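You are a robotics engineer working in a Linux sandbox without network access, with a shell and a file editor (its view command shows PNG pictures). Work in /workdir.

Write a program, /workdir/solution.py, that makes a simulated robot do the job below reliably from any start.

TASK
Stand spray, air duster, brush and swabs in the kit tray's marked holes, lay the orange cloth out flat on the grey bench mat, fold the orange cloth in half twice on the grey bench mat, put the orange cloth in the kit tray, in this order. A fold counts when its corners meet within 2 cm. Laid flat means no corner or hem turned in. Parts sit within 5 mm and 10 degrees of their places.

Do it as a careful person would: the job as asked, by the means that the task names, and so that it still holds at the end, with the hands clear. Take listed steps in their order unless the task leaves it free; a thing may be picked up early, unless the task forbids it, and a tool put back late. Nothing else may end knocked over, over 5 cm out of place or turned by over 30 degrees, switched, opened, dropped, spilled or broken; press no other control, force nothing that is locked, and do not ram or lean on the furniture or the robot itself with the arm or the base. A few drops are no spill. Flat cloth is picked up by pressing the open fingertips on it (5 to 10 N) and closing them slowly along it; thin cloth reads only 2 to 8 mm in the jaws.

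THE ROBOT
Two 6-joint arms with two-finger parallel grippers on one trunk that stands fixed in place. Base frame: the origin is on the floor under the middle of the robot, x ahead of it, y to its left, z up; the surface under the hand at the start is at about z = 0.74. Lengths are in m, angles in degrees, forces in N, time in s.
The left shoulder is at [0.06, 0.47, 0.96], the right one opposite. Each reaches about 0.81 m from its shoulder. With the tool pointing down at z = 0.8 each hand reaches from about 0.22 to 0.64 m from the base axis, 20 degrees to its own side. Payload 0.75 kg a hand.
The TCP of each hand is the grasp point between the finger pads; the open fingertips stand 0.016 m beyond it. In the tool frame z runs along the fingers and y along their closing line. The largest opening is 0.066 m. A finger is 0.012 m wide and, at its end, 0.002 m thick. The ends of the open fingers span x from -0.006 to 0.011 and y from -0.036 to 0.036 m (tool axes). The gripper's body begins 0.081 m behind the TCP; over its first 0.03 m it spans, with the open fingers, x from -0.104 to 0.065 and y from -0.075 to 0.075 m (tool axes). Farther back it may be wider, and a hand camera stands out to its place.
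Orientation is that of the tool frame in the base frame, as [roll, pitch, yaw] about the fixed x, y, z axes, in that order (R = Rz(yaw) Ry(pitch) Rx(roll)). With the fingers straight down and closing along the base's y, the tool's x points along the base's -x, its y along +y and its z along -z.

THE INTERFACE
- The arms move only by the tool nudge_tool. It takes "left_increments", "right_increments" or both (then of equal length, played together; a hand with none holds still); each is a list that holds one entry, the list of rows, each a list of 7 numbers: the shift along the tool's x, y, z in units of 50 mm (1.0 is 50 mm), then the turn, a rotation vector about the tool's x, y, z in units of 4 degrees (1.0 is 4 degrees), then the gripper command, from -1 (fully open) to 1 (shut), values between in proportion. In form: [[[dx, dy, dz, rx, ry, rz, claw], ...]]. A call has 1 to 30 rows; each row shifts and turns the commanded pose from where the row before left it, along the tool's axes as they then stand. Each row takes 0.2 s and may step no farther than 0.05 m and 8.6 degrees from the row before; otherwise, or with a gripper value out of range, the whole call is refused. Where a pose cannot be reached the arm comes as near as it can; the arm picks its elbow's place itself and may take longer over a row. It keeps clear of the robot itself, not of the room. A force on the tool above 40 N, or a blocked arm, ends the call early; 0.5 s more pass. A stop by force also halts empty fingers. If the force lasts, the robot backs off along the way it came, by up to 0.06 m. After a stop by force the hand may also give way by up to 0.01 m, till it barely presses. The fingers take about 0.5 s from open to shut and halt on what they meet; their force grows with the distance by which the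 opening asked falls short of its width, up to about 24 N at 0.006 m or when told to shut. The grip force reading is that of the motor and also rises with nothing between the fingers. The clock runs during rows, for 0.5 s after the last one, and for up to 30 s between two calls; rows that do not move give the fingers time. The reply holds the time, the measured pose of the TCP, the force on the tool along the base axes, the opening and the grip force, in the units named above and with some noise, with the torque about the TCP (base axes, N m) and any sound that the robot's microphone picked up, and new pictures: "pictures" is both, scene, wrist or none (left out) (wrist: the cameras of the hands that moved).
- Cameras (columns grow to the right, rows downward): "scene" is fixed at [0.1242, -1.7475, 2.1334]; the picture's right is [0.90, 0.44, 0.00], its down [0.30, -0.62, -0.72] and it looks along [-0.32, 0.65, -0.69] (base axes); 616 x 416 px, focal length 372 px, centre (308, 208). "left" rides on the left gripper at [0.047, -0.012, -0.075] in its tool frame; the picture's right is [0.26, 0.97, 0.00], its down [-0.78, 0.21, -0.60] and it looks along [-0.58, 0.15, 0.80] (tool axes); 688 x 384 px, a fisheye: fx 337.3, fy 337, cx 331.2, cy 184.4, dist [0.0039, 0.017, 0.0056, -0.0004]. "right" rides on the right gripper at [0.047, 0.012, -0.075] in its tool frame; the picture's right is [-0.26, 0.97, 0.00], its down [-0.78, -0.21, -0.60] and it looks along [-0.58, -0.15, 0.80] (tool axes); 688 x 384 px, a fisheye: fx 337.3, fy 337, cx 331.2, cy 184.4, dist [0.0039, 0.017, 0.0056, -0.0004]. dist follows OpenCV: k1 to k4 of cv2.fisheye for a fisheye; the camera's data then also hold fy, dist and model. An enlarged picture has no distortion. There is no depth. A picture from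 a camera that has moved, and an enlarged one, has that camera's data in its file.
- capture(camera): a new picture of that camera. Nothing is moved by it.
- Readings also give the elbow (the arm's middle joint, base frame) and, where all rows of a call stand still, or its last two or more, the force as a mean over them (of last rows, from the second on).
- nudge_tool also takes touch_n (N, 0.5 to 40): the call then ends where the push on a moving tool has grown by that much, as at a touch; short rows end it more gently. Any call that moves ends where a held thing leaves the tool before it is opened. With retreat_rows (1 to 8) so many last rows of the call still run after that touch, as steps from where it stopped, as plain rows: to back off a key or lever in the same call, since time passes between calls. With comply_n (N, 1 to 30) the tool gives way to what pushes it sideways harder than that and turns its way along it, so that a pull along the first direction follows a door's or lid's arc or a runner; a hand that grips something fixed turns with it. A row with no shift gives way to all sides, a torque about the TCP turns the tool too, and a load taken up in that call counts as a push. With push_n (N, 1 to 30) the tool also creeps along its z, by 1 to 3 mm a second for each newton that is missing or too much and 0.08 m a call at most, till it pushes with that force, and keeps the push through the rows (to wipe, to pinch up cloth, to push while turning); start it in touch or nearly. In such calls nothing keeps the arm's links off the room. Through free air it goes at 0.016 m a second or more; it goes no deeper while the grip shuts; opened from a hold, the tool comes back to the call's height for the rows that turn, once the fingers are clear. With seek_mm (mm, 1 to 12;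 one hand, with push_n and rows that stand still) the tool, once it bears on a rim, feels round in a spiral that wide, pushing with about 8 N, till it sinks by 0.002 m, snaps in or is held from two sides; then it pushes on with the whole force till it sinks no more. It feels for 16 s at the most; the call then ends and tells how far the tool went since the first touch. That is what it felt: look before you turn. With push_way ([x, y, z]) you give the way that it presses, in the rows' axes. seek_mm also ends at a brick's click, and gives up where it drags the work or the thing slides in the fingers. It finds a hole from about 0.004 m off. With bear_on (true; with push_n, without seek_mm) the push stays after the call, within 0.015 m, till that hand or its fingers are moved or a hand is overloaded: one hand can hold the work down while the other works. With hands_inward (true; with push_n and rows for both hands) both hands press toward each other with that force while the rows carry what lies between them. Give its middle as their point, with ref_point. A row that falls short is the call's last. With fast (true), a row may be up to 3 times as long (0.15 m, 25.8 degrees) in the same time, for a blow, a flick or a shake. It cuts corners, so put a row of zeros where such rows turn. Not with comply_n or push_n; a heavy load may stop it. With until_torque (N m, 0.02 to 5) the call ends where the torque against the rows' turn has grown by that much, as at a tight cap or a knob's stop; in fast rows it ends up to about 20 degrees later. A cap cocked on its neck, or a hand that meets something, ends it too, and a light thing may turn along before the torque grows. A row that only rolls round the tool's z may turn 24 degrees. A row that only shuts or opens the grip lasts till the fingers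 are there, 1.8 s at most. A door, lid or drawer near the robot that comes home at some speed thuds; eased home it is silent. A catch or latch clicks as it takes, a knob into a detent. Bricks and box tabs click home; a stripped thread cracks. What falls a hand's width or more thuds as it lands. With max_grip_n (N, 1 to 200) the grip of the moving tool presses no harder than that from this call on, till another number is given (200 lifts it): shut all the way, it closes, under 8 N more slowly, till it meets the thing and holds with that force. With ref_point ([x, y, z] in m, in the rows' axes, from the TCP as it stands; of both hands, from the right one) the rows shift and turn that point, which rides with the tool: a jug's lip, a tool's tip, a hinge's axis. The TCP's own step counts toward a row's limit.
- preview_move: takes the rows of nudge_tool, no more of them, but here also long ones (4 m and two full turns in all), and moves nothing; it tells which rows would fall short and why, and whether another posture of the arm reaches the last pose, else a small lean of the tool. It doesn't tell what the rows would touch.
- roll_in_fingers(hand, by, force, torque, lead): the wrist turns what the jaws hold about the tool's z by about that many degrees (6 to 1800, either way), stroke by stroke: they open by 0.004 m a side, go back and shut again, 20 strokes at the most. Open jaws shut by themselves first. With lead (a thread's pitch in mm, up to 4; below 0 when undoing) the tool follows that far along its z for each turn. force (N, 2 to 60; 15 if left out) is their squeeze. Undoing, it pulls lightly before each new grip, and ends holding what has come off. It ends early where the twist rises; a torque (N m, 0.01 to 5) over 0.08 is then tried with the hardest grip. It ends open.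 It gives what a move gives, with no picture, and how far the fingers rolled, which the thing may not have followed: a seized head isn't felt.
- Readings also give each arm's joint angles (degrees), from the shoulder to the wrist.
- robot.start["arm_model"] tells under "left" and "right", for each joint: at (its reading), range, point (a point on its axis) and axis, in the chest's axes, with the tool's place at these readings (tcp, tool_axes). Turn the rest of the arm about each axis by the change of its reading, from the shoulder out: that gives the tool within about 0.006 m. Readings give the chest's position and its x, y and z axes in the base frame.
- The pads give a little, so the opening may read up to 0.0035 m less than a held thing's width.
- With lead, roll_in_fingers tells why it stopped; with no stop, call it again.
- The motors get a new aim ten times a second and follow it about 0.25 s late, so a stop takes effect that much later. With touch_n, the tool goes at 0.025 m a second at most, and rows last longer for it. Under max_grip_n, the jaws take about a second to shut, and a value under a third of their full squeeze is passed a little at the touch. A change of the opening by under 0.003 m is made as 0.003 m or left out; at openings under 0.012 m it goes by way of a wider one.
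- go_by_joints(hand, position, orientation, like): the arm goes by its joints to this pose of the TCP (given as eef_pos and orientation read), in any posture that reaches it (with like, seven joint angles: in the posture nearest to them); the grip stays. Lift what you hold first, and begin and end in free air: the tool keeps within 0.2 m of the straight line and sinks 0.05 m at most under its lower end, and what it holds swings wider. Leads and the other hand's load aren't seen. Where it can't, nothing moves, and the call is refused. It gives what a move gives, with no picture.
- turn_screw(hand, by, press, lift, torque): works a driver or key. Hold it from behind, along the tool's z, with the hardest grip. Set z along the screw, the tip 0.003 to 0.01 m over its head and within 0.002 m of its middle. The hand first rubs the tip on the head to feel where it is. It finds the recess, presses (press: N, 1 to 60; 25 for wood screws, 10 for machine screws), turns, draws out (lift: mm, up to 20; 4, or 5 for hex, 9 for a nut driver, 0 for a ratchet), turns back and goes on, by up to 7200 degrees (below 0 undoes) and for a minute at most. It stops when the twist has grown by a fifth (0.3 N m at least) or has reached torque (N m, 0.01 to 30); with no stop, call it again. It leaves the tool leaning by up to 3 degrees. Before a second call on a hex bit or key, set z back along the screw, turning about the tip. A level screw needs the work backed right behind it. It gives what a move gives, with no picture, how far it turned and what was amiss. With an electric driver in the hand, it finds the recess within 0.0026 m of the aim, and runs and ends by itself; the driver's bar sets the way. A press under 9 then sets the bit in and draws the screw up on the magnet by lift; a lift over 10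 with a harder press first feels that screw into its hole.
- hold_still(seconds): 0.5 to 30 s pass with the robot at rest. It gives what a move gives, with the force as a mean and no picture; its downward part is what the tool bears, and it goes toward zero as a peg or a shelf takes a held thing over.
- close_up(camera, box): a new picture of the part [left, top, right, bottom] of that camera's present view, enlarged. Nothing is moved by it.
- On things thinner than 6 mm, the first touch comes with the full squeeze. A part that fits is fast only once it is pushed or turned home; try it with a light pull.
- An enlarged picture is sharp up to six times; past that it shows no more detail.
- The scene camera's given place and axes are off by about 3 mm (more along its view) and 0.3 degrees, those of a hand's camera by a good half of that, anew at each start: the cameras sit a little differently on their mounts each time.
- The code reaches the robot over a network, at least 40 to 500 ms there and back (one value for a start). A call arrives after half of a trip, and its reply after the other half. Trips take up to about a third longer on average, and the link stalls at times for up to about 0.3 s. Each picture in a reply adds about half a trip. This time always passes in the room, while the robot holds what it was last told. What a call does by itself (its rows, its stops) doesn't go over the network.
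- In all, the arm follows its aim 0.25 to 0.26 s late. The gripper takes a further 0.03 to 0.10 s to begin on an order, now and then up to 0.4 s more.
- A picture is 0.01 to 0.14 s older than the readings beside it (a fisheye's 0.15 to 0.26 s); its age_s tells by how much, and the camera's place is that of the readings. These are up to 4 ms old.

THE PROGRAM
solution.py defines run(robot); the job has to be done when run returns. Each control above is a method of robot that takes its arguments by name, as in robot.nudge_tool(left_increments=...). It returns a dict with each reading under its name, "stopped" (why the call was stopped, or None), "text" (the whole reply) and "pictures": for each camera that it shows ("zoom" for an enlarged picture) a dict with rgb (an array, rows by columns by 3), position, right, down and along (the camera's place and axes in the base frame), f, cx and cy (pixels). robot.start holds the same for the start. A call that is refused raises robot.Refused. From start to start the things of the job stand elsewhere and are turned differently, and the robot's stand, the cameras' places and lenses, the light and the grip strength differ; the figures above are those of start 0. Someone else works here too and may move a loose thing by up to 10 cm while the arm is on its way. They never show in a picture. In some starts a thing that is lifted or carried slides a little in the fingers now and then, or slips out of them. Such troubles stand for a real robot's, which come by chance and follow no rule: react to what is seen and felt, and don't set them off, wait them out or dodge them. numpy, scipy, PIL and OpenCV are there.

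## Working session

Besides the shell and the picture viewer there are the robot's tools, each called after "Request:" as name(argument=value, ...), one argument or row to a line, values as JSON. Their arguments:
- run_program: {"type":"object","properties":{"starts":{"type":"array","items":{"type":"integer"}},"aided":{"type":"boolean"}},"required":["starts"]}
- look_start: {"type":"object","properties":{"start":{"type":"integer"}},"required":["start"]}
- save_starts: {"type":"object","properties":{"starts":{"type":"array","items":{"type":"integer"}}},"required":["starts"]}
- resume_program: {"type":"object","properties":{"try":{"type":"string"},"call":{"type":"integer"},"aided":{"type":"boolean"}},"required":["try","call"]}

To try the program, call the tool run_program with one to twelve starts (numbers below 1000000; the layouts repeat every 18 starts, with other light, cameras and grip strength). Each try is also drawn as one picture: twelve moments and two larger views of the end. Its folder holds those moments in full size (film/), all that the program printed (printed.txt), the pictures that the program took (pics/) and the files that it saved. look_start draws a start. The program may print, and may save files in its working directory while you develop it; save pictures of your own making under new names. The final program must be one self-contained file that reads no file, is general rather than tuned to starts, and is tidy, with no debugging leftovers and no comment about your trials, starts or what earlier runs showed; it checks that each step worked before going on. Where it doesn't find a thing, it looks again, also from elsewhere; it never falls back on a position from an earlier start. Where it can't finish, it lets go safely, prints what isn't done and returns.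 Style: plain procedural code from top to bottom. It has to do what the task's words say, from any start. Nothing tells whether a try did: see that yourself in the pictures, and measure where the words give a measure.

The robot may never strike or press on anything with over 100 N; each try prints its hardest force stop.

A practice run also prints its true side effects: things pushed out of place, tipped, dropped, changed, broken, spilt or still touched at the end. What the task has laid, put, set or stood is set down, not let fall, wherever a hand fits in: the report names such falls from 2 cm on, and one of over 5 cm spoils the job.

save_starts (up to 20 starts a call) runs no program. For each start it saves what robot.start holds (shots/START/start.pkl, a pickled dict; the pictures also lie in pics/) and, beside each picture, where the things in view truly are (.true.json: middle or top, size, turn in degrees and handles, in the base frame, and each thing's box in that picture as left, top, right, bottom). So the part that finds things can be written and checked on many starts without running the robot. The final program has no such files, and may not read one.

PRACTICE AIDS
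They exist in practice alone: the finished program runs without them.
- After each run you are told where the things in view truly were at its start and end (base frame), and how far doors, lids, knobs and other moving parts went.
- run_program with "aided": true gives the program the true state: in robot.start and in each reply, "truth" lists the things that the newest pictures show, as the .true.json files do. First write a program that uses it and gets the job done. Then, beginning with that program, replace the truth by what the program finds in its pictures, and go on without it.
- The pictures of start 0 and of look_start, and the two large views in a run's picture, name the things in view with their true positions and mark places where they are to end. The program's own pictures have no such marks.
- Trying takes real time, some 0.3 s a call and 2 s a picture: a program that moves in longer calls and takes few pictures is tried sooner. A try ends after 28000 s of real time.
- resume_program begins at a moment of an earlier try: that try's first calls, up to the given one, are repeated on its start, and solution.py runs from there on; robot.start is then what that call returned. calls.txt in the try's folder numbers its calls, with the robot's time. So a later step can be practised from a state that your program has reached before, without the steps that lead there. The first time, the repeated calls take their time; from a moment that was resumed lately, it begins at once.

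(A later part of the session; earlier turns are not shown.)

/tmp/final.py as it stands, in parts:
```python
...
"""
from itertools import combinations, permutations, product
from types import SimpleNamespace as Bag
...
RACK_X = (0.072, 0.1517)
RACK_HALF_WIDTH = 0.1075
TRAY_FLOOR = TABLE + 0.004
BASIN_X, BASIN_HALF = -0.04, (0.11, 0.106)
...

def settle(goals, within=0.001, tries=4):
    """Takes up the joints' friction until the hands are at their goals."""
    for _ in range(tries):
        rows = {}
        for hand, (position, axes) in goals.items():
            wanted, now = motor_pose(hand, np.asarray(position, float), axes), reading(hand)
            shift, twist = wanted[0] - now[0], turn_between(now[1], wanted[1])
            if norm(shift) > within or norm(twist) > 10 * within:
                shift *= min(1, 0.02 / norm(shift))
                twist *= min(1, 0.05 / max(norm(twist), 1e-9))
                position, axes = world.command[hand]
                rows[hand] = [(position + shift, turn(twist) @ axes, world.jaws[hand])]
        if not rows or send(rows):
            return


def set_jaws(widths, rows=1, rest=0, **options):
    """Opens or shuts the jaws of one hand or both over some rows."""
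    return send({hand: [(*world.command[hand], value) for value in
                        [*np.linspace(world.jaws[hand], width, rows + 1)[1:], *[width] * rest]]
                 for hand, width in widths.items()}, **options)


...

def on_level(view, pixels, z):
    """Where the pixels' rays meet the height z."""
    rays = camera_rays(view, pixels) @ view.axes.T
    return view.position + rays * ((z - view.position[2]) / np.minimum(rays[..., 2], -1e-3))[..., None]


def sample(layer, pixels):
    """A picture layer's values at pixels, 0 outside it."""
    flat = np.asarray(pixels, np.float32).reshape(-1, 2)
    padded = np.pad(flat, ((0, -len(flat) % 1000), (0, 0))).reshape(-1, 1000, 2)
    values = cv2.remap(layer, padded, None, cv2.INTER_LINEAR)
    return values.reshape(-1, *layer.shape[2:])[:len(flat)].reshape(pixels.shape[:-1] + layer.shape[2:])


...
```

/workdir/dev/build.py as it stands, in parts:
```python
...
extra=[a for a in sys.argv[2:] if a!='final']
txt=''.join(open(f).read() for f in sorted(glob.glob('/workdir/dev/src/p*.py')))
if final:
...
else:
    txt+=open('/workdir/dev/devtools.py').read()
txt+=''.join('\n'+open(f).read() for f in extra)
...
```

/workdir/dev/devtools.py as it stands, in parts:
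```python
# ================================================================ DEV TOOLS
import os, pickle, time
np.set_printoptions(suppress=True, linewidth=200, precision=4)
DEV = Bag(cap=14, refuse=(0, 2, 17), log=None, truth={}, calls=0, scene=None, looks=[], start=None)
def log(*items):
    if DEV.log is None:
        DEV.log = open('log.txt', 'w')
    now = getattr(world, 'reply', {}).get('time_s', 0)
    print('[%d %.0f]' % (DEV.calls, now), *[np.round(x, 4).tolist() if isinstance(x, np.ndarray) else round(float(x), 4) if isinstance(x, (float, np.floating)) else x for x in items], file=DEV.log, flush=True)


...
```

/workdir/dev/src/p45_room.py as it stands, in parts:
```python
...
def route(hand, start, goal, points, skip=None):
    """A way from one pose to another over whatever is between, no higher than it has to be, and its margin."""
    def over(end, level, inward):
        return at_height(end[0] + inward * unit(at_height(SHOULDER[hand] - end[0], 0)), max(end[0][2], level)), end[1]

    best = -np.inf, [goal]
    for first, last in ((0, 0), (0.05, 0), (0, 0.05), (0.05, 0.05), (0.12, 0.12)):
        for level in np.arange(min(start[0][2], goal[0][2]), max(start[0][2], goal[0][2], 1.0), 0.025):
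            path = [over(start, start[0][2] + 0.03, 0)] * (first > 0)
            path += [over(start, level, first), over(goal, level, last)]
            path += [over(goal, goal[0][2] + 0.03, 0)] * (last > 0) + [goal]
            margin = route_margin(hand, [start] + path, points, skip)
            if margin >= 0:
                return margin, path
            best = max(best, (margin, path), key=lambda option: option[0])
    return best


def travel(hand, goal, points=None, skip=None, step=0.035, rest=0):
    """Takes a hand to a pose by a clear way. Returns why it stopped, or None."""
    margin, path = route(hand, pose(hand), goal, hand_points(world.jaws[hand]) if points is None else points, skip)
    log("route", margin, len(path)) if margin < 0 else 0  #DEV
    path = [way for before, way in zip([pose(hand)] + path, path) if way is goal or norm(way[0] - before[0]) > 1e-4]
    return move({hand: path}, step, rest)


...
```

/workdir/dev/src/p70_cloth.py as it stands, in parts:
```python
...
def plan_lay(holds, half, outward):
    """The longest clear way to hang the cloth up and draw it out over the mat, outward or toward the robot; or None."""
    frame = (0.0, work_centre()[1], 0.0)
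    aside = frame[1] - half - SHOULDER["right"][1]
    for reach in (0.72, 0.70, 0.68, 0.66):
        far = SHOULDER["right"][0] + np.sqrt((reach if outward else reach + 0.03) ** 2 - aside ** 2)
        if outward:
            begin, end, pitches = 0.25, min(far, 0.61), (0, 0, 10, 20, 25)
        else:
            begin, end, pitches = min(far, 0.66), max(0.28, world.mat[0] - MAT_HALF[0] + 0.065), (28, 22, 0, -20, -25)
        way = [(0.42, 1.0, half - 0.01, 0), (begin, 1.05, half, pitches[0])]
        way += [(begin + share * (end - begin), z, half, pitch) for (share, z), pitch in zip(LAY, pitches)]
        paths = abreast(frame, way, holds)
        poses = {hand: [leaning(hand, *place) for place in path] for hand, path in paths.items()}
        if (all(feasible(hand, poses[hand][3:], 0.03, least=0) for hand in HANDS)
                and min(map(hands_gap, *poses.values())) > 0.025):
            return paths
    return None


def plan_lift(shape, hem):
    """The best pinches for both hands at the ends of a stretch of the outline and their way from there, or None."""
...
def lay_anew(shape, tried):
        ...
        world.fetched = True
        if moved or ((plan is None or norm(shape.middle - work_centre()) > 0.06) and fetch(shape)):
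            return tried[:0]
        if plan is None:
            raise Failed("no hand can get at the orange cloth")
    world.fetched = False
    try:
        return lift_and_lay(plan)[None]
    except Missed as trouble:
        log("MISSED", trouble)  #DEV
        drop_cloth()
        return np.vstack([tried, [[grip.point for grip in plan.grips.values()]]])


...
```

```bash
cd /workdir; grep -n "route(" dev/src/*.py; python3 - <<'EOF'
import re
def rd(n): return open('/workdir/dev/src/'+n).read()
def wr(n,s): open('/workdir/dev/src/'+n,'w').write(s)
s=rd('p10_base.py'); s=s.replace('RACK_HALF_WIDTH = 0.1075\n','').replace('combinations, permutations','permutations'); wr('p10_base.py',s)
s=rd('p20_move.py'); s=s.replace(s[s.index('def settle('):s.index('def set_jaws')],''); wr('p20_move.py',s)
s=rd('p30_look.py'); f=s[s.index('def on_level('):s.index('def sample(')]; s=s.replace(f,''); wr('p30_look.py',s)
open('/workdir/dev/devtools.py','a').write('\n\n'+f)
for n in ('p70_cloth.py','p80_run.py'):
    s=rd(n); s=s.replace('except Missed as trouble:','except Missed:').replace('log("MISSED", trouble)','log("MISSED", sys.exc_info()[1])'); wr(n,s)
s=open('/workdir/dev/devtools.py').read().replace('import os, pickle, time','import os, pickle, sys, time'); open('/workdir/dev/devtools.py','w').write(s)
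s=rd('p45_room.py')
s=s.replace('no higher than it has to be, and its margin."""','no higher than it has to be."""')
s=s.replace('''                return margin, path
            best = max(best, (margin, path), key=lambda option: option[0])
    return best
''','''                return path
            best = max(best, (margin, path), key=lambda option: option[0])
    log("route", best[0])  #DEV
    return best[1]
''')
s=s.replace('    margin, path = route(hand','    path = route(hand').replace('''    log("route", margin, len(path)) if margin < 0 else 0  #DEV\n''','')
wr('p45_room.py',s)
EOF
grep -n "route(" dev/src/*.py; python3 dev/build.py /tmp/final.py final; python3 dev/lint.py /tmp/final.py | grep -v "unused local"; cd dev; python3 t_top.py | tail -c 300; cd ..; python3 dev/build.py solution.py
```

```text
dev/src/p45_room.py:111:def route(hand, start, goal, points, skip=None):
dev/src/p45_room.py:131:    margin, path = route(hand, pose(hand), goal, hand_points(world.jaws[hand]) if points is None else points, skip)
dev/src/p45_room.py:111:def route(hand, start, goal, points, skip=None):
dev/src/p45_room.py:132:    path = route(hand, pose(hand), goal, hand_points(world.jaws[hand]) if points is None else points, skip)
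unused globals ['run']
dups set()
.5/15.5; 129_start5 mat 17.5/15.9; 129_start5 tray 17.5/17.0; 129_start7 mat 18.5/15.1; 129_start7 tray 14.1/15.8; 129_start9 mat 30.0/28.9; 129_start9 mat 6.0/2.9; 129_start9 tray 10.5/12.5; 0.0 5.5 7.5 8.0 0.0 6.5 6.5 0.0 0.0 9.5 12.5 0.0 0.0 12.5 0.0 0.0 10.5 0.0 0.0 0.0 0.0 0.006685733795166016
```

Request:
run_program(
  starts=[0,2,17,16,12,11],
  aided=true,
)

```text
start 0: the program ran to its end; ended at 1694 s after 1044 calls; force stops 0; side effects: none; picture: runs/130_start0/film.png
truly, at the start (base frame, m): screen spray bottle middle [0.547, 0.112, 0.795], turned 65.0 degrees; air duster can middle [0.482, 0.249, 0.802], turned -32.0 degrees; keyboard brush middle [0.28, 0.198, 0.788], turned -90.0 degrees; swab tube middle [0.412, 0.275, 0.783], turned 47.0 degrees; orange cloth middle [0.438, -0.013, 0.761], its own corners [[0.341, 0.014, 0.764], [0.435, -0.032, 0.743], [0.41, -0.093, 0.793], [0.514, 0.125, 0.743]], 30% lying open; grey bench mat top [0.484, -0.048, 0.74], turned -90.0 degrees; kit tray top [0.315, -0.29, 0.744], turned -90.0 degrees; kit tray middle [0.355, -0.29, 0.757], turned -90.0 degrees
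truly, at the end (base frame, m): screen spray bottle middle [0.472, -0.213, 0.799], turned 34.0 degrees; air duster can middle [0.472, -0.268, 0.806], turned -120.0 degrees; keyboard brush middle [0.471, -0.323, 0.792], turned -101.0 degrees; swab tube middle [0.471, -0.369, 0.787], turned 10.0 degrees; orange cloth middle [0.309, -0.292, 0.758], its own corners [[0.376, -0.372, 0.749], [0.38, -0.361, 0.747], [0.381, -0.363, 0.767], [0.382, -0.377, 0.755]], 26% lying open; grey bench mat top [0.484, -0.048, 0.74], turned -90.0 degrees; kit tray top [0.315, -0.29, 0.744], turned -90.0 degrees; kit tray middle [0.355, -0.29, 0.757], turned -90.0 degrees; key cap middle [0.315, -0.527, 0.757], turned -90.0 degrees; key cap middle [0.275, -0.527, 0.757], turned 0.0 degrees; key cap middle [0.355, -0.527, 0.757], turned -90.0 degrees; key cap middle [0.395, -0.527, 0.757], turned -90.0 degrees; key cap middle [0.435, -0.527, 0.757], turned -90.0 degrees; key cap middle [0.315, -0.565, 0.757], turned -90.0 degrees; key cap middle [0.275, -0.565, 0.757], turned -90.0 degrees; key cap middle [0.355, -0.565, 0.757], turned 0.0 degrees

start 2: the program ran to its end; ended at 962 s after 624 calls; force stops 0; side effects: none; picture: runs/130_start2/film.png
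truly, at the start (base frame, m): screen spray bottle middle [0.261, 0.141, 0.795], turned -70.0 degrees; air duster can middle [0.38, 0.087, 0.802], turned -111.0 degrees; keyboard brush middle [0.254, 0.094, 0.788], turned -100.0 degrees; swab tube middle [0.447, 0.199, 0.783], turned 81.0 degrees; orange cloth middle [0.44, -0.045, 0.759], its own corners [[0.348, -0.002, 0.768], [0.431, -0.07, 0.743], [0.466, -0.198, 0.763], [0.496, 0.08, 0.743]], 35% lying open; grey bench mat top [0.484, -0.098, 0.74], turned -90.0 degrees; kit tray top [0.315, -0.34, 0.744], turned -90.0 degrees; kit tray middle [0.355, -0.34, 0.757], turned -90.0 degrees
truly, at the end (base frame, m): screen spray bottle middle [0.472, -0.262, 0.799], turned -81.0 degrees; air duster can middle [0.472, -0.319, 0.806], turned -96.0 degrees; keyboard brush middle [0.47, -0.372, 0.792], turned -140.0 degrees; swab tube middle [0.471, -0.42, 0.787], turned 49.0 degrees; orange cloth middle [0.309, -0.352, 0.757], its own corners [[0.382, -0.422, 0.747], [0.385, -0.413, 0.769], [0.386, -0.43, 0.76], [0.385, -0.434, 0.755]], 25% lying open; grey bench mat top [0.484, -0.098, 0.74], turned -90.0 degrees; kit tray top [0.315, -0.34, 0.744], turned -90.0 degrees; kit tray middle [0.355, -0.34, 0.757], turned -90.0 degrees; key cap middle [0.315, -0.577, 0.757], turned -90.0 degrees; key cap middle [0.355, -0.577, 0.757], turned -90.0 degrees; key cap middle [0.275, -0.577, 0.757], turned 0.0 degrees; key cap middle [0.395, -0.577, 0.757], turned -90.0 degrees; key cap middle [0.435, -0.577, 0.757], turned -90.0 degrees; key cap middle [0.315, -0.615, 0.757], turned -90.0 degrees; key cap middle [0.355, -0.615, 0.757], turned 0.0 degrees; key cap middle [0.275, -0.615, 0.757], turned -90.0 degrees

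start 17: the program ran to its end; ended at 1004 s after 646 calls; force stops 0; side effects: none; picture: runs/130_start17/film.png
truly, at the start (base frame, m): screen spray bottle middle [0.244, 0.197, 0.795], turned 20.0 degrees; air duster can middle [0.328, 0.112, 0.802], turned 10.0 degrees; keyboard brush middle [0.269, 0.278, 0.788], turned -77.0 degrees; swab tube middle [0.521, 0.216, 0.783], turned 178.0 degrees; orange cloth middle [0.348, -0.034, 0.759], its own corners [[0.251, 0.003, 0.768], [0.343, -0.053, 0.743], [0.389, -0.182, 0.772], [0.429, 0.083, 0.743]], 35% lying open; grey bench mat top [0.484, -0.048, 0.74], turned -90.0 degrees; kit tray top [0.315, -0.29, 0.744], turned -90.0 degrees; kit tray middle [0.355, -0.29, 0.757], turned -90.0 degrees
truly, at the end (base frame, m): screen spray bottle middle [0.472, -0.211, 0.799], turned 27.0 degrees; air duster can middle [0.472, -0.269, 0.806], turned 20.0 degrees; keyboard brush middle [0.473, -0.322, 0.792], turned 128.0 degrees; swab tube middle [0.471, -0.371, 0.787], turned -65.0 degrees; orange cloth middle [0.308, -0.293, 0.76], its own corners [[0.383, -0.376, 0.758], [0.378, -0.377, 0.752], [0.374, -0.369, 0.747], [0.286, -0.285, 0.781]], 25% lying open; grey bench mat top [0.484, -0.048, 0.74], turned -90.0 degrees; kit tray top [0.315, -0.29, 0.744], turned -90.0 degrees; kit tray middle [0.355, -0.29, 0.757], turned -90.0 degrees; key cap middle [0.315, -0.527, 0.757], turned -90.0 degrees; key cap middle [0.275, -0.527, 0.757], turned 0.0 degrees; key cap middle [0.355, -0.527, 0.757], turned -90.0 degrees; key cap middle [0.395, -0.527, 0.757], turned -90.0 degrees; key cap middle [0.435, -0.527, 0.757], turned -90.0 degrees; key cap middle [0.315, -0.565, 0.757],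 turned -90.0 degrees; key cap middle [0.275, -0.565, 0.757], turned -90.0 degrees; key cap middle [0.355, -0.565, 0.757], turned 0.0 degrees

start 16: the program ran to its end; ended at 1434 s after 892 calls; force stops 0; side effects: none; picture: runs/130_start16/film.png
truly, at the start (base frame, m): screen spray bottle middle [0.397, 0.301, 0.795], turned -101.0 degrees; air duster can middle [0.396, 0.239, 0.802], turned 99.0 degrees; keyboard brush middle [0.376, 0.172, 0.788], turned -50.0 degrees; swab tube middle [0.233, 0.231, 0.783], turned 39.0 degrees; orange cloth middle [0.414, 0.042, 0.759], its own corners [[0.312, 0.064, 0.768], [0.415, 0.025, 0.743], [0.481, -0.082, 0.745], [0.461, 0.175, 0.743]], 35% lying open; grey bench mat top [0.484, 0.002, 0.74], turned -90.0 degrees; kit tray top [0.315, -0.24, 0.744], turned -90.0 degrees; kit tray middle [0.355, -0.24, 0.757], turned -90.0 degrees; key cap middle [0.315, -0.477, 0.757], turned -90.0 degrees; key cap middle [0.355, -0.477, 0.757], turned -90.0 degrees; key cap middle [0.275, -0.477, 0.757], turned 0.0 degrees; key cap middle [0.395, -0.477, 0.757], turned -90.0 degrees
truly, at the end (base frame, m): screen spray bottle middle [0.472, -0.161, 0.799], turned 90.0 degrees; air duster can middle [0.47, -0.218, 0.806], turned 28.0 degrees; keyboard brush middle [0.472, -0.273, 0.792], turned -38.0 degrees; swab tube middle [0.472, -0.321, 0.787], turned 34.0 degrees; orange cloth middle [0.308, -0.252, 0.759], its own corners [[0.38, -0.332, 0.765], [0.381, -0.334, 0.753], [0.383, -0.319, 0.747], [0.381, -0.315, 0.77]], 25% lying open; grey bench mat top [0.484, 0.002, 0.74], turned -90.0 degrees; kit tray top [0.315, -0.24, 0.744], turned -90.0 degrees; kit tray middle [0.355,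 -0.24, 0.757], turned -90.0 degrees; key cap middle [0.315, -0.477, 0.757], turned -90.0 degrees; key cap middle [0.275, -0.477, 0.757], turned 0.0 degrees; key cap middle [0.355, -0.477, 0.757], turned -90.0 degrees; key cap middle [0.395, -0.477, 0.757], turned -90.0 degrees; key cap middle [0.315, -0.515, 0.757], turned -90.0 degrees; key cap middle [0.435, -0.477, 0.757], turned -90.0 degrees; key cap middle [0.275, -0.515, 0.757], turned -90.0 degrees; key cap middle [0.355, -0.515, 0.757], turned 0.0 degrees

start 12: the program ran to its end; ended at 614 s after 410 calls; force stops 0; side effects: none; picture: runs/130_start12/film.png
truly, at the start (base frame, m): screen spray bottle middle [0.428, 0.122, 0.795], turned -157.0 degrees; air duster can middle [0.564, 0.149, 0.802], turned 89.0 degrees; keyboard brush middle [0.396, 0.191, 0.788], turned -76.0 degrees; swab tube middle [0.319, 0.071, 0.783], turned 22.0 degrees; orange cloth middle [0.421, -0.092, 0.76], its own corners [[0.321, -0.07, 0.767], [0.424, -0.109, 0.743], [0.498, -0.231, 0.743], [0.48, 0.042, 0.743]], 36% lying open; grey bench mat top [0.534, -0.148, 0.74], turned -90.0 degrees; kit tray top [0.365, -0.39, 0.744], turned -90.0 degrees; kit tray middle [0.405, -0.39, 0.757], turned -90.0 degrees
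truly, at the end (base frame, m): screen spray bottle middle [0.521, -0.312, 0.799], turned -140.0 degrees; air duster can middle [0.521, -0.368, 0.806], turned 4.0 degrees; keyboard brush middle [0.522, -0.422, 0.792], turned 41.0 degrees; swab tube middle [0.521, -0.469, 0.787], turned 33.0 degrees; orange cloth middle [0.359, -0.393, 0.759], its own corners [[0.435, -0.461, 0.769], [0.424, -0.461, 0.747], [0.427, -0.472, 0.75], [0.437, -0.476, 0.76]], 26% lying open; grey bench mat top [0.534, -0.148, 0.74], turned -90.0 degrees; kit tray top [0.365, -0.39, 0.744], turned -90.0 degrees; kit tray middle [0.405, -0.39, 0.757], turned -90.0 degrees; key cap middle [0.325, -0.627, 0.757], turned 0.0 degrees; key cap middle [0.365, -0.627, 0.757], turned -90.0 degrees; key cap middle [0.405, -0.627, 0.757], turned -90.0 degrees; key cap middle [0.445, -0.627, 0.757], turned -90.0 degrees

start 11: the program ran to its end; ended at 772 s after 519 calls; force stops 0; side effects: none; picture: runs/130_start11/film.png
truly, at the start (base frame, m): screen spray bottle middle [0.29, 0.302, 0.795], turned -54.0 degrees; air duster can middle [0.367, 0.264, 0.802], turned 29.0 degrees; keyboard brush middle [0.23, 0.274, 0.788], turned -114.0 degrees; swab tube middle [0.468, 0.357, 0.783], turned -91.0 degrees; orange cloth middle [0.372, 0.11, 0.762], its own corners [[0.272, 0.152, 0.75], [0.363, 0.085, 0.743], [0.35, 0.027, 0.777], [0.44, 0.232, 0.742]], 30% lying open; grey bench mat top [0.484, 0.052, 0.74], turned -90.0 degrees; kit tray top [0.315, -0.19, 0.744], turned -90.0 degrees; kit tray middle [0.355, -0.19, 0.757], turned -90.0 degrees; key cap middle [0.355, -0.427, 0.757], turned -90.0 degrees
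truly, at the end (base frame, m): screen spray bottle middle [0.472, -0.111, 0.799], turned -154.0 degrees; air duster can middle [0.471, -0.167, 0.806], turned -134.0 degrees; keyboard brush middle [0.472, -0.222, 0.792], turned -127.0 degrees; swab tube middle [0.471, -0.269, 0.787], turned -148.0 degrees; orange cloth middle [0.309, -0.198, 0.759], its own corners [[0.382, -0.246, 0.754], [0.375, -0.281, 0.749], [0.38, -0.279, 0.755], [0.38, -0.265, 0.765]], 25% lying open; grey bench mat top [0.484, 0.052, 0.74], turned -90.0 degrees; kit tray top [0.315, -0.19, 0.744], turned -90.0 degrees; key cap middle [0.315, -0.427, 0.757], turned -90.0 degrees; key cap middle [0.355, -0.427, 0.757], turned -90.0 degrees; key cap middle [0.275, -0.427, 0.757], turned 0.0 degrees; key cap middle [0.395, -0.427, 0.757], turned -90.0 degrees; kit tray middle [0.355, -0.19, 0.757], turned -90.0 degrees; key cap middle [0.315, -0.465, 0.757], turned -90.0 degrees; key cap middle [0.435, -0.427, 0.757], turned -90.0 degrees; key cap middle [0.355, -0.465, 0.757], turned 0.0 degrees; key cap middle [0.275, -0.465, 0.757], turned -90.0 degrees
```

```bash
cd /workdir; cat > dev/sq.sh <<'EOF'
for p in "$@"; do for d in /workdir/runs/$p; do echo "== $(basename $d)"; grep -h "ITEMS DONE\|FLAT\|STRIP\|lead\|square \[\|tray step\|FOLDED\|FAILED\|limit\|MISSED\|END\|PAT mat\|PAT end\|fetch" $d/log.txt | sed 's/np.float64//g; s/, / /g; s/tips .*//; s/ORDER.*//; s/upper-lower//' | uniq | awk '/FOLDED1/{skip=1} {if (/STRIP/ && skip) {skip=0; next} print}' | cut -c1-130; done; done
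EOF
sh dev/sq.sh "130_*"
```

```text
== 130_start0
[243 283] ITEMS DONE
[302 389] FLAT
[332 442] FOLDED1 True
[332 442] lead 0.0
[332 442] STRIP  right [0 -1 15] left [2 1 6] 
[347 472] lead 7.5
[347 472] STRIP  right [3 -4 15] left [8 -7 4] 
[384 526] PAT mat K [470 -60 752] x [-3 0 1 2] y [11 4 -14 -2] z [3 10 11 22] SPREAD 25 0.28 0.77 
[385 526] square [22.1195 18.8205] 9.5019 step 11.5
[385 526] FOLDED2 False
[385 526] square [22.1195 18.8205] 9.5019 step 11.5
[403 566] fetch right [0.4812 0.0992 0.74] [0.3972 -0.0559 0.74]
[416 591] MISSED out of reach
[485 738] FLAT
[515 786] FOLDED1 True
[515 786] lead 0.0
[515 786] STRIP  right [2 2 7] left [2 1 7] 
[532 821] lead 0.0
[532 821] STRIP  right [3 -1 6] left [5 -2 7] 
[548 852] lead 12.0
[548 852] STRIP  right [0 -14 4] left [15 -18 6] 
[586 912] PAT mat K [465 -63 753] x [1 0 6 -8] y [9 -5 -1 -2] z [3 6 14 28] SPREAD 14 0.26 0.769 
[587 912] square [9.6781 8.5007] -0.8266 step 4.5
[587 912] FOLDED2 True
[587 912] square [9.6781 8.5007] -0.8266 step 4.5
[636 982] PAT end K [376 -384 756] x [2 1 4 -8] y [13 -6 -6 -2] z [7 8 16 31] SPREAD 19 0.25 0.785 
[642 989] fetch right [0.2842 -0.2328 0.74] [0.3853 0.1264 0.74]
[721 1140] FLAT
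[752 1188] FOLDED1 True
[752 1188] lead 0.0
[752 1188] STRIP  right [1 1 14] left [2 0 14] 
[768 1220] lead 0.0
[768 1220] STRIP  right [0 0 14] left [4 -2 13] 
[785 1253] lead 7.075
[785 1253] STRIP  right [-4 -6 13] left [9 -9 13] 
[823 1309] PAT mat K [469 -62 750] x [-2 -1 1 2] y [10 2 -10 -2] z [3 9 6 21] SPREAD 20 0.28 0.772 
[824 1309] square [28.0452 14.9639] 10.7112 step 11.5
[824 1309] FOLDED2 False
[824 1309] square [28.0452 14.9639] 10.7112 step 11.5
[907 1488] FLAT
[941 1539] FOLDED1 True
[941 1539] lead 4.0
[941 1539] STRIP  right [0 -6 4] left [3 -2 8] 
[955 1566] lead 6.5
[955 1566] STRIP  right [-2 -10 1] left [6 -7 7] 
[993 1622] PAT mat K [466 -49 750] x [1 -1 2 -3] y [8 -3 -8 2] z [3 5 11 22] SPREAD 16 0.28 0.768 
[994 1622] square [5.6727 8.9282] 2.6976 step 15.0
[994 1622] FOLDED2 True
[994 1622] square [5.6727 8.9282] 2.6976 step 15.0
[1043 1691] PAT end K [380 -376 754] x [0 -4 2 1] y [7 -4 -9 5] z [7 9 15 27] SPREAD 16 0.26 0.778 
[1043 1691] tray step 17.0
[1043 1691] END
== 130_start11
[265 326] ITEMS DONE
[363 507] FLAT
[397 572] FOLDED1 True
[397 572] lead 0.0
[397 572] STRIP  right [2 0 11] left [5 0 5] 
[415 611] lead 4.5
[415 611] STRIP  right [3 -2 11] left [6 -3 3] 
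[429 641] lead 9.5
[429 641] STRIP  right [1 -6 11] left [8 -7 -1] 
[466 698] PAT mat K [465 54 754] x [-4 -2 5 0] y [3 -4 -5 6] z [3 11 18 22] SPREAD 12 0.28 0.782 
[467 698] square [3.9809 8.2549] -3.6982 step 14.5
[467 698] FOLDED2 True
[467 698] square [3.9809 8.2549] -3.6982 step 14.5
[518 770] PAT end K [373 -268 756] x [3 -4 1 1] y [22 -13 -11 3] z [14 9 15 25] SPREAD 35 0.25 0.785 
[518 770] tray step 15.0
[518 770] END
== 130_start12
[214 289] ITEMS DONE
[274 381] FLAT
[304 433] FOLDED1 True
[304 433] lead 0.0
[304 433] STRIP  right [3 -3 5] left [3 1 6] 
[319 463] lead 8.5
[319 463] STRIP  right [0 -12 2] left [7 -8 5] 
[358 533] PAT mat K [470 -117 752] x [-3 -1 3 0] y [10 -3 -11 3] z [3 5 14 25] SPREAD 21 0.27 0.774 
[359 533] square [10.3188 12.1696] 1.7778 step 15.5
[359 533] FOLDED2 True
[359 533] square [10.3188 12.1696] 1.7778 step 15.5
[409 611] PAT end K [433 -466 756] x [-7 -4 6 4] y [6 -5 -8 7] z [7 10 20 29] SPREAD 19 0.26 0.78 
[409 611] tray step 14.5
[409 611] END
== 130_start16
[256 301] ITEMS DONE
[333 433] FLAT
[362 480] FOLDED1 True
[362 480] lead 0.0
[362 480] STRIP  right [5 1 4] left [4 3 5] 
[379 515] lead 8.0
[379 515] STRIP  right [4 -7 4] left [7 -8 2] 
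[417 581] PAT mat K [466 12 754] x [-5 -1 0 7] y [-1 -8 -10 20] z [3 7 22 24] SPREAD 30 0.27 0.771 
[418 581] square [1.5205 6.1657] -10.84 step 32.075
[418 581] FOLDED2 False
[418 581] square [1.5205 6.1657] -10.84 step 32.075
[458 664] FLAT
[489 718] FOLDED1 True
[489 718] lead 0.0
[489 718] STRIP  right [3 3 5] left [3 2 11] 
[506 754] lead 5.0
[506 754] STRIP  right [3 0 6] left [5 -5 9] 
[518 776] lead 7.5
[518 776] STRIP  right [-1 -5 6] left [6 -8 9] 
[555 832] PAT mat K [466 11 752] x [-2 -2 3 1] y [-1 -6 -2 10] z [3 9 13 21] SPREAD 16 0.27 0.773 
[556 832] square [1.4694 7.0006] -1.8782 step 18.5
[556 832] FOLDED2 True
[556 832] square [1.4694 7.0006] -1.8782 step 18.5
[606 903] PAT end K [388 -324 755] x [-3 -1 2 2] y [3 -10 -6 12] z [7 12 17 24] SPREAD 22 0.26 0.776 
[606 903] tray step 21.5
[612 910] fetch right [0.2408 -0.2167 0.74] [0.336 0.1328 0.74]
[646 986] fetch left [0.3561 0.0708 0.74] [0.516 0.0608 0.74]
[737 1182] FLAT
[769 1238] FOLDED1 True
[769 1238] lead 0.0
[769 1238] STRIP  right [3 1 8] left [2 1 5] 
[785 1271] lead 0.0
[785 1271] STRIP  right [1 -3 7] left [4 -3 4] 
[801 1304] lead 7.075
[801 1304] STRIP  right [0 -7 7] left [6 -8 3] 
[839 1360] PAT mat K [465 12 755] x [1 1 2 -3] y [0 -6 -1 8] z [3 10 20 26] SPREAD 14 0.26 0.769 
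[840 1360] square [2.3905 7.8497] -4.5411 step 16.0
[840 1360] FOLDED2 True
[840 1360] square [2.3905 7.8497] -4.5411 step 16.0
[891 1432] PAT end K [384 -325 759] x [2 0 -1 0] y [6 -9 -7 10] z [7 13 25 30] SPREAD 19 0.25 0.781 
[891 1432] tray step 19.0
[891 1432] END
== 130_start17
[242 299] ITEMS DONE
[290 388] FLAT
[320 443] FOLDED1 True
[320 443] lead 4.0
[320 443] STRIP  right [1 -6 8] left [2 -4 8] 
[335 472] lead 8.075
[335 472] STRIP  right [-1 -12 9] left [4 -9 8] 
[373 532] PAT mat K [467 -45 754] x [-1 -2 3 -1] y [8 -4 -5 1] z [3 8 15 29] SPREAD 13 0.27 0.773 
[374 532] square [1.6373 4.8735] 2.6043 step 11.5
[374 532] FOLDED2 True
[374 532] square [1.6373 4.8735] 2.6043 step 11.5
[424 603] PAT end K [392 -373 757] x [-3 -4 4 4] y [7 -4 -8 5] z [7 11 18 32] SPREAD 17 0.25 0.783 
[430 610] fetch right [0.2825 -0.2267 0.74] [0.374 0.1331 0.74]
[442 644] fetch left [0.386 0.0185 0.74] [0.3 0.2694 0.74]
[513 795] FLAT
[543 844] FOLDED1 True
[543 844] lead 3.075
[543 844] STRIP  right [9 -1 6] left [2 -1 6] 
[556 868] lead 6.0
[556 868] STRIP  right [7 -6 5] left [5 -7 6] 
[594 930] PAT mat K [440 -29 752] x [20 27 31 -77] y [-15 -21 -23 58] z [3 8 13 24] SPREAD 134 0.27 0.777 
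[595 930] square [0.0 5.2518] -5.2805 step 0.0
[595 930] FOLDED2 True
[595 930] square [0.0 5.2518] -5.2805 step 0.0
[645 1001] PAT end K [368 -353 760] x [19 23 28 -69] y [-17 -25 -24 66] z [7 12 18 41] SPREAD 133 0.25 0.791 
[645 1001] tray step 2.0
[645 1001] END
== 130_start2
[215 261] ITEMS DONE
[257 327] FLAT
[288 383] FOLDED1 True
[288 383] lead 0.0
[288 383] STRIP  right [3 -3 6] left [2 0 5] 
[304 414] lead 11.0
[304 414] STRIP  right [0 -12 2] left [9 -11 2] 
[342 471] PAT mat K [461 -78 754] x [2 2 -1 -4] y [6 -5 -6 5] z [3 8 23 24] SPREAD 13 0.27 0.768 
[343 471] square [0.0 1.5707] -3.5396 step 15.0
[343 471] FOLDED2 True
[343 471] square [0.0 1.5707] -3.5396 step 15.0
[393 542] PAT end K [384 -428 758] x [-2 0 2 -1] y [3 -9 -5 11] z [7 10 26 27] SPREAD 19 0.26 0.776 
[399 549] fetch right [0.3432 -0.2827 0.74] [0.4488 0.0855 0.74]
[412 580] fetch left [0.485 0.0373 0.74] [0.401 0.22 0.74]
[424 610] fetch left [0.3391 0.2022 0.74] [0.4048 -0.0899 0.74]
[485 743] FLAT
[517 798] FOLDED1 True
[517 798] lead 0.0
[517 798] STRIP  right [5 2 11] left [2 2 8] 
[534 831] lead 5.5
[534 831] STRIP  right [5 -2 10] left [7 -5 6] 
[572 889] PAT mat K [454 -79 753] x [-4 2 2 0] y [-3 -6 -2 11] z [3 11 16 23] SPREAD 17 0.26 0.769 
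[573 889] square [7.8852 2.4625] -0.8083 step 17.5
[573 889] FOLDED2 True
[573 889] square [7.8852 2.4625] -0.8083 step 17.5
[623 960] PAT end K [382 -429 758] x [-2 0 1 1] y [3 -9 -5 12] z [7 15 20 29] SPREAD 21 0.25 0.777 
[623 960] tray step 20.0
[623 960] END
```

```bash
cd /workdir; ls dev dev/src; wc -l dev/src/*; cat dev/devtools.py | head -80
```

```text
dev:
an1.py
an10.py
an11.py
an12.py
an13.py
an14.py
an15.py
an16.py
an17.py
an18.py
an19.py
an2.py
an20.py
an21.py
an22.py
an23.py
an24.py
an25.py
an26.py
an27.py
an28.py
an29.py
an3.py
an30.py
an31.py
an32.py
an33.py
an34.py
an35.py
an36.py
an37.py
an38.py
an39.py
an4.py
an40.py
an5.py
an6.py
an7.py
an8.py
an9.py
ba.pkl
ba2.pkl
base0.py
build.py
cache
cl.py
devtools.py
e1.py
e10.py
e11.py
e12.py
e13.py
e14.py
e15.py
e16.py
e17.py
e18.py
e19.py
e2.py
e20.py
e21.py
e22.py
e23.py
e24.py
e25.py
e26.py
e27.py
e28.py
e29.py
e3.py
e30.py
e31.py
e32.py
e33.py
e34.py
e35.py
e36.py
e37.py
e38.py
e39.py
e4.py
e40.py
e41.py
e42.py
e43.py
e44.py
e5.py
e6.py
e7.py
e8.py
e9.py
edges.py
ex.py
ex2.py
ex3.py
fit6.pkl
flip.py
geo.py
lg.py
lib.py
lint.py
looks.py
m.png
m2.png
mont.py
off.py
queue.txt
r_all.py
r_cloth.py
r_drop.py
r_fold2.py
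scenes0.png
scenes1.png
shp.py
sp.sh
sq.sh
src
src_0900
src_1020
src_1130
src_1300
src_1440
src_1520
src_1700
src_1810
st.sh
steer.py
sum.sh
t_cal.py
t_land.py
t_len.py
t_map.py
t_n.py
t_plan.py
t_r2.py
t_reach.py
t_sq.py
t_stow.py
t_top.py
t_top2.py
t_top_data.py
t_top_show.py
tags.py
tips.py
top_data.pkl
top_fn.py
wr0.png
x0.pkl
x15.pkl
x6.pkl

dev/src:
p10_base.py
p20_move.py
p30_look.py
p35_survey.py
p40_things.py
p45_room.py
p50_items.py
p60_outline.py
p65_pinch.py
p70_cloth.py
p80_run.py
   194 dev/src/p10_base.py
    84 dev/src/p20_move.py
   347 dev/src/p30_look.py
    34 dev/src/p35_survey.py
   188 dev/src/p40_things.py
   151 dev/src/p45_room.py
   441 dev/src/p50_items.py
   105 dev/src/p60_outline.py
   322 dev/src/p65_pinch.py
   394 dev/src/p70_cloth.py
    70 dev/src/p80_run.py
  2330 total

# ================================================================ DEV TOOLS
import os, pickle, sys, time
np.set_printoptions(suppress=True, linewidth=200, precision=4)
DEV = Bag(cap=14, refuse=(0, 2, 17), log=None, truth={}, calls=0, scene=None, looks=[], start=None)


def log(*items):
    if DEV.log is None:
        DEV.log = open('log.txt', 'w')
    now = getattr(world, 'reply', {}).get('time_s', 0)
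    print('[%d %.0f]' % (DEV.calls, now), *[np.round(x, 4).tolist() if isinstance(x, np.ndarray) else round(float(x), 4) if isinstance(x, (float, np.floating)) else x for x in items], file=DEV.log, flush=True)


class Spy:
    def __init__(self, robot):
        self.inner, self.start, self.Refused = robot, robot.start, robot.Refused
        self.note(robot.start)
        if 'truth' in robot.start and 'kit tray' not in DEV.truth:
            self.note(robot.capture(camera='scene'))
        DEV.start = int(os.getcwd().rsplit('start', 1)[1].split('_')[0]) if 'start' in os.getcwd() else -1
        DEV.scene = robot.start.get('pictures', {}).get('scene')
        if DEV.scene is None:
            DEV.scene = robot.capture(camera='scene')['pictures']['scene']

    def note(self, reply):
        for thing in reply.get('truth', []):
            DEV.truth['basin' if thing['name'] == 'kit tray' and 'top' in thing else thing['name']] = thing

    def __getattr__(self, name):
        def call(**kw):
            reply = getattr(self.inner, name)(**kw)
            DEV.calls += 1
            self.note(reply)
            if reply.get('stopped'):
                log('STOP', reply['stopped'])
            if name in ('nudge_tool', 'go_by_joints'):
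                extra = [l for l in reply['text'].split('\n') if not l.startswith(('left_', 'right_', 'time_s', 'chest', 'stopped', 'truth', 'stops so far')) and 'joints allow' not in l]
                if extra: log('TEXT', ' | '.join(extra)[:400])
            if name == 'close_up':
                picture = reply['pictures']['zoom']
                state = {k: getattr(world, k, None) for k in ('error', 'mat', 'tray', 'filled', 'cast', 'places', 'held')}
                os.makedirs('looks', exist_ok=True)
                with open('looks/%04d_%s.pkl' % (DEV.calls, kw['camera']), 'wb') as f:
                    pickle.dump(dict(camera=kw['camera'], picture={k: v for k, v in picture.items() if k != 'rgb'},
                                     png=cv2.imencode('.png', np.asarray(picture['rgb'])[..., ::-1], [cv2.IMWRITE_PNG_COMPRESSION, 1])[1],
                                     reply={k: v for k, v in world.reply.items() if k not in ('pictures', 'text', 'truth')},
                                     state=state, truth=dict(DEV.truth), tag=getattr(DEV, 'tag', '')), f)
            return reply
        return call


def gauge():
    if not hasattr(DEV, 'gauge') or getattr(DEV, 'offline', False):
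        if 'kit tray' not in DEV.truth: DEV.truth['kit tray'] = {'centre': np.add(DEV.truth['basin']['top'], (0.04, 0, 0))}
        DEV.gauge = (world.tray[0], world.tray[1], world.mat[2]), at_height(DEV.truth['kit tray']['centre'], 0) - [0, 0.0012, 0]
    return DEV.gauge


def mine(points):
    """True base-frame points in my calibrated frame."""
    return to_base(gauge()[0], np.asarray(points, float) - gauge()[1])


def theirs(points):
    return to_frame(gauge()[0], points) + gauge()[1]


def film(centre=(0.42, 0.0, 0.88), half=0.28, tag=''):
    s = DEV.scene
    d = np.array(centre) - s['position']; z = d @ s['along']
    u, v = s['cx'] + s['f'] * (d @ s['right']) / z, s['cy'] + s['f'] * (d @ s['down']) / z
    w = s['f'] * half / z
    DEV.tag = tag
    world.robot.close_up(camera='scene', box=[float(max(0, u - w * 1.48)), float(max(0, v - w)), float(min(616, u + w * 1.48)), float(min(416, v + w))])
    DEV.tag = ''
    t = DEV.truth.get('orange cloth')
    if t and world.tray is not None:
        log(tag, 'cloth', np.round(mine(t['own_corners']), 3), t['lies_open'], t['top_z'])
```

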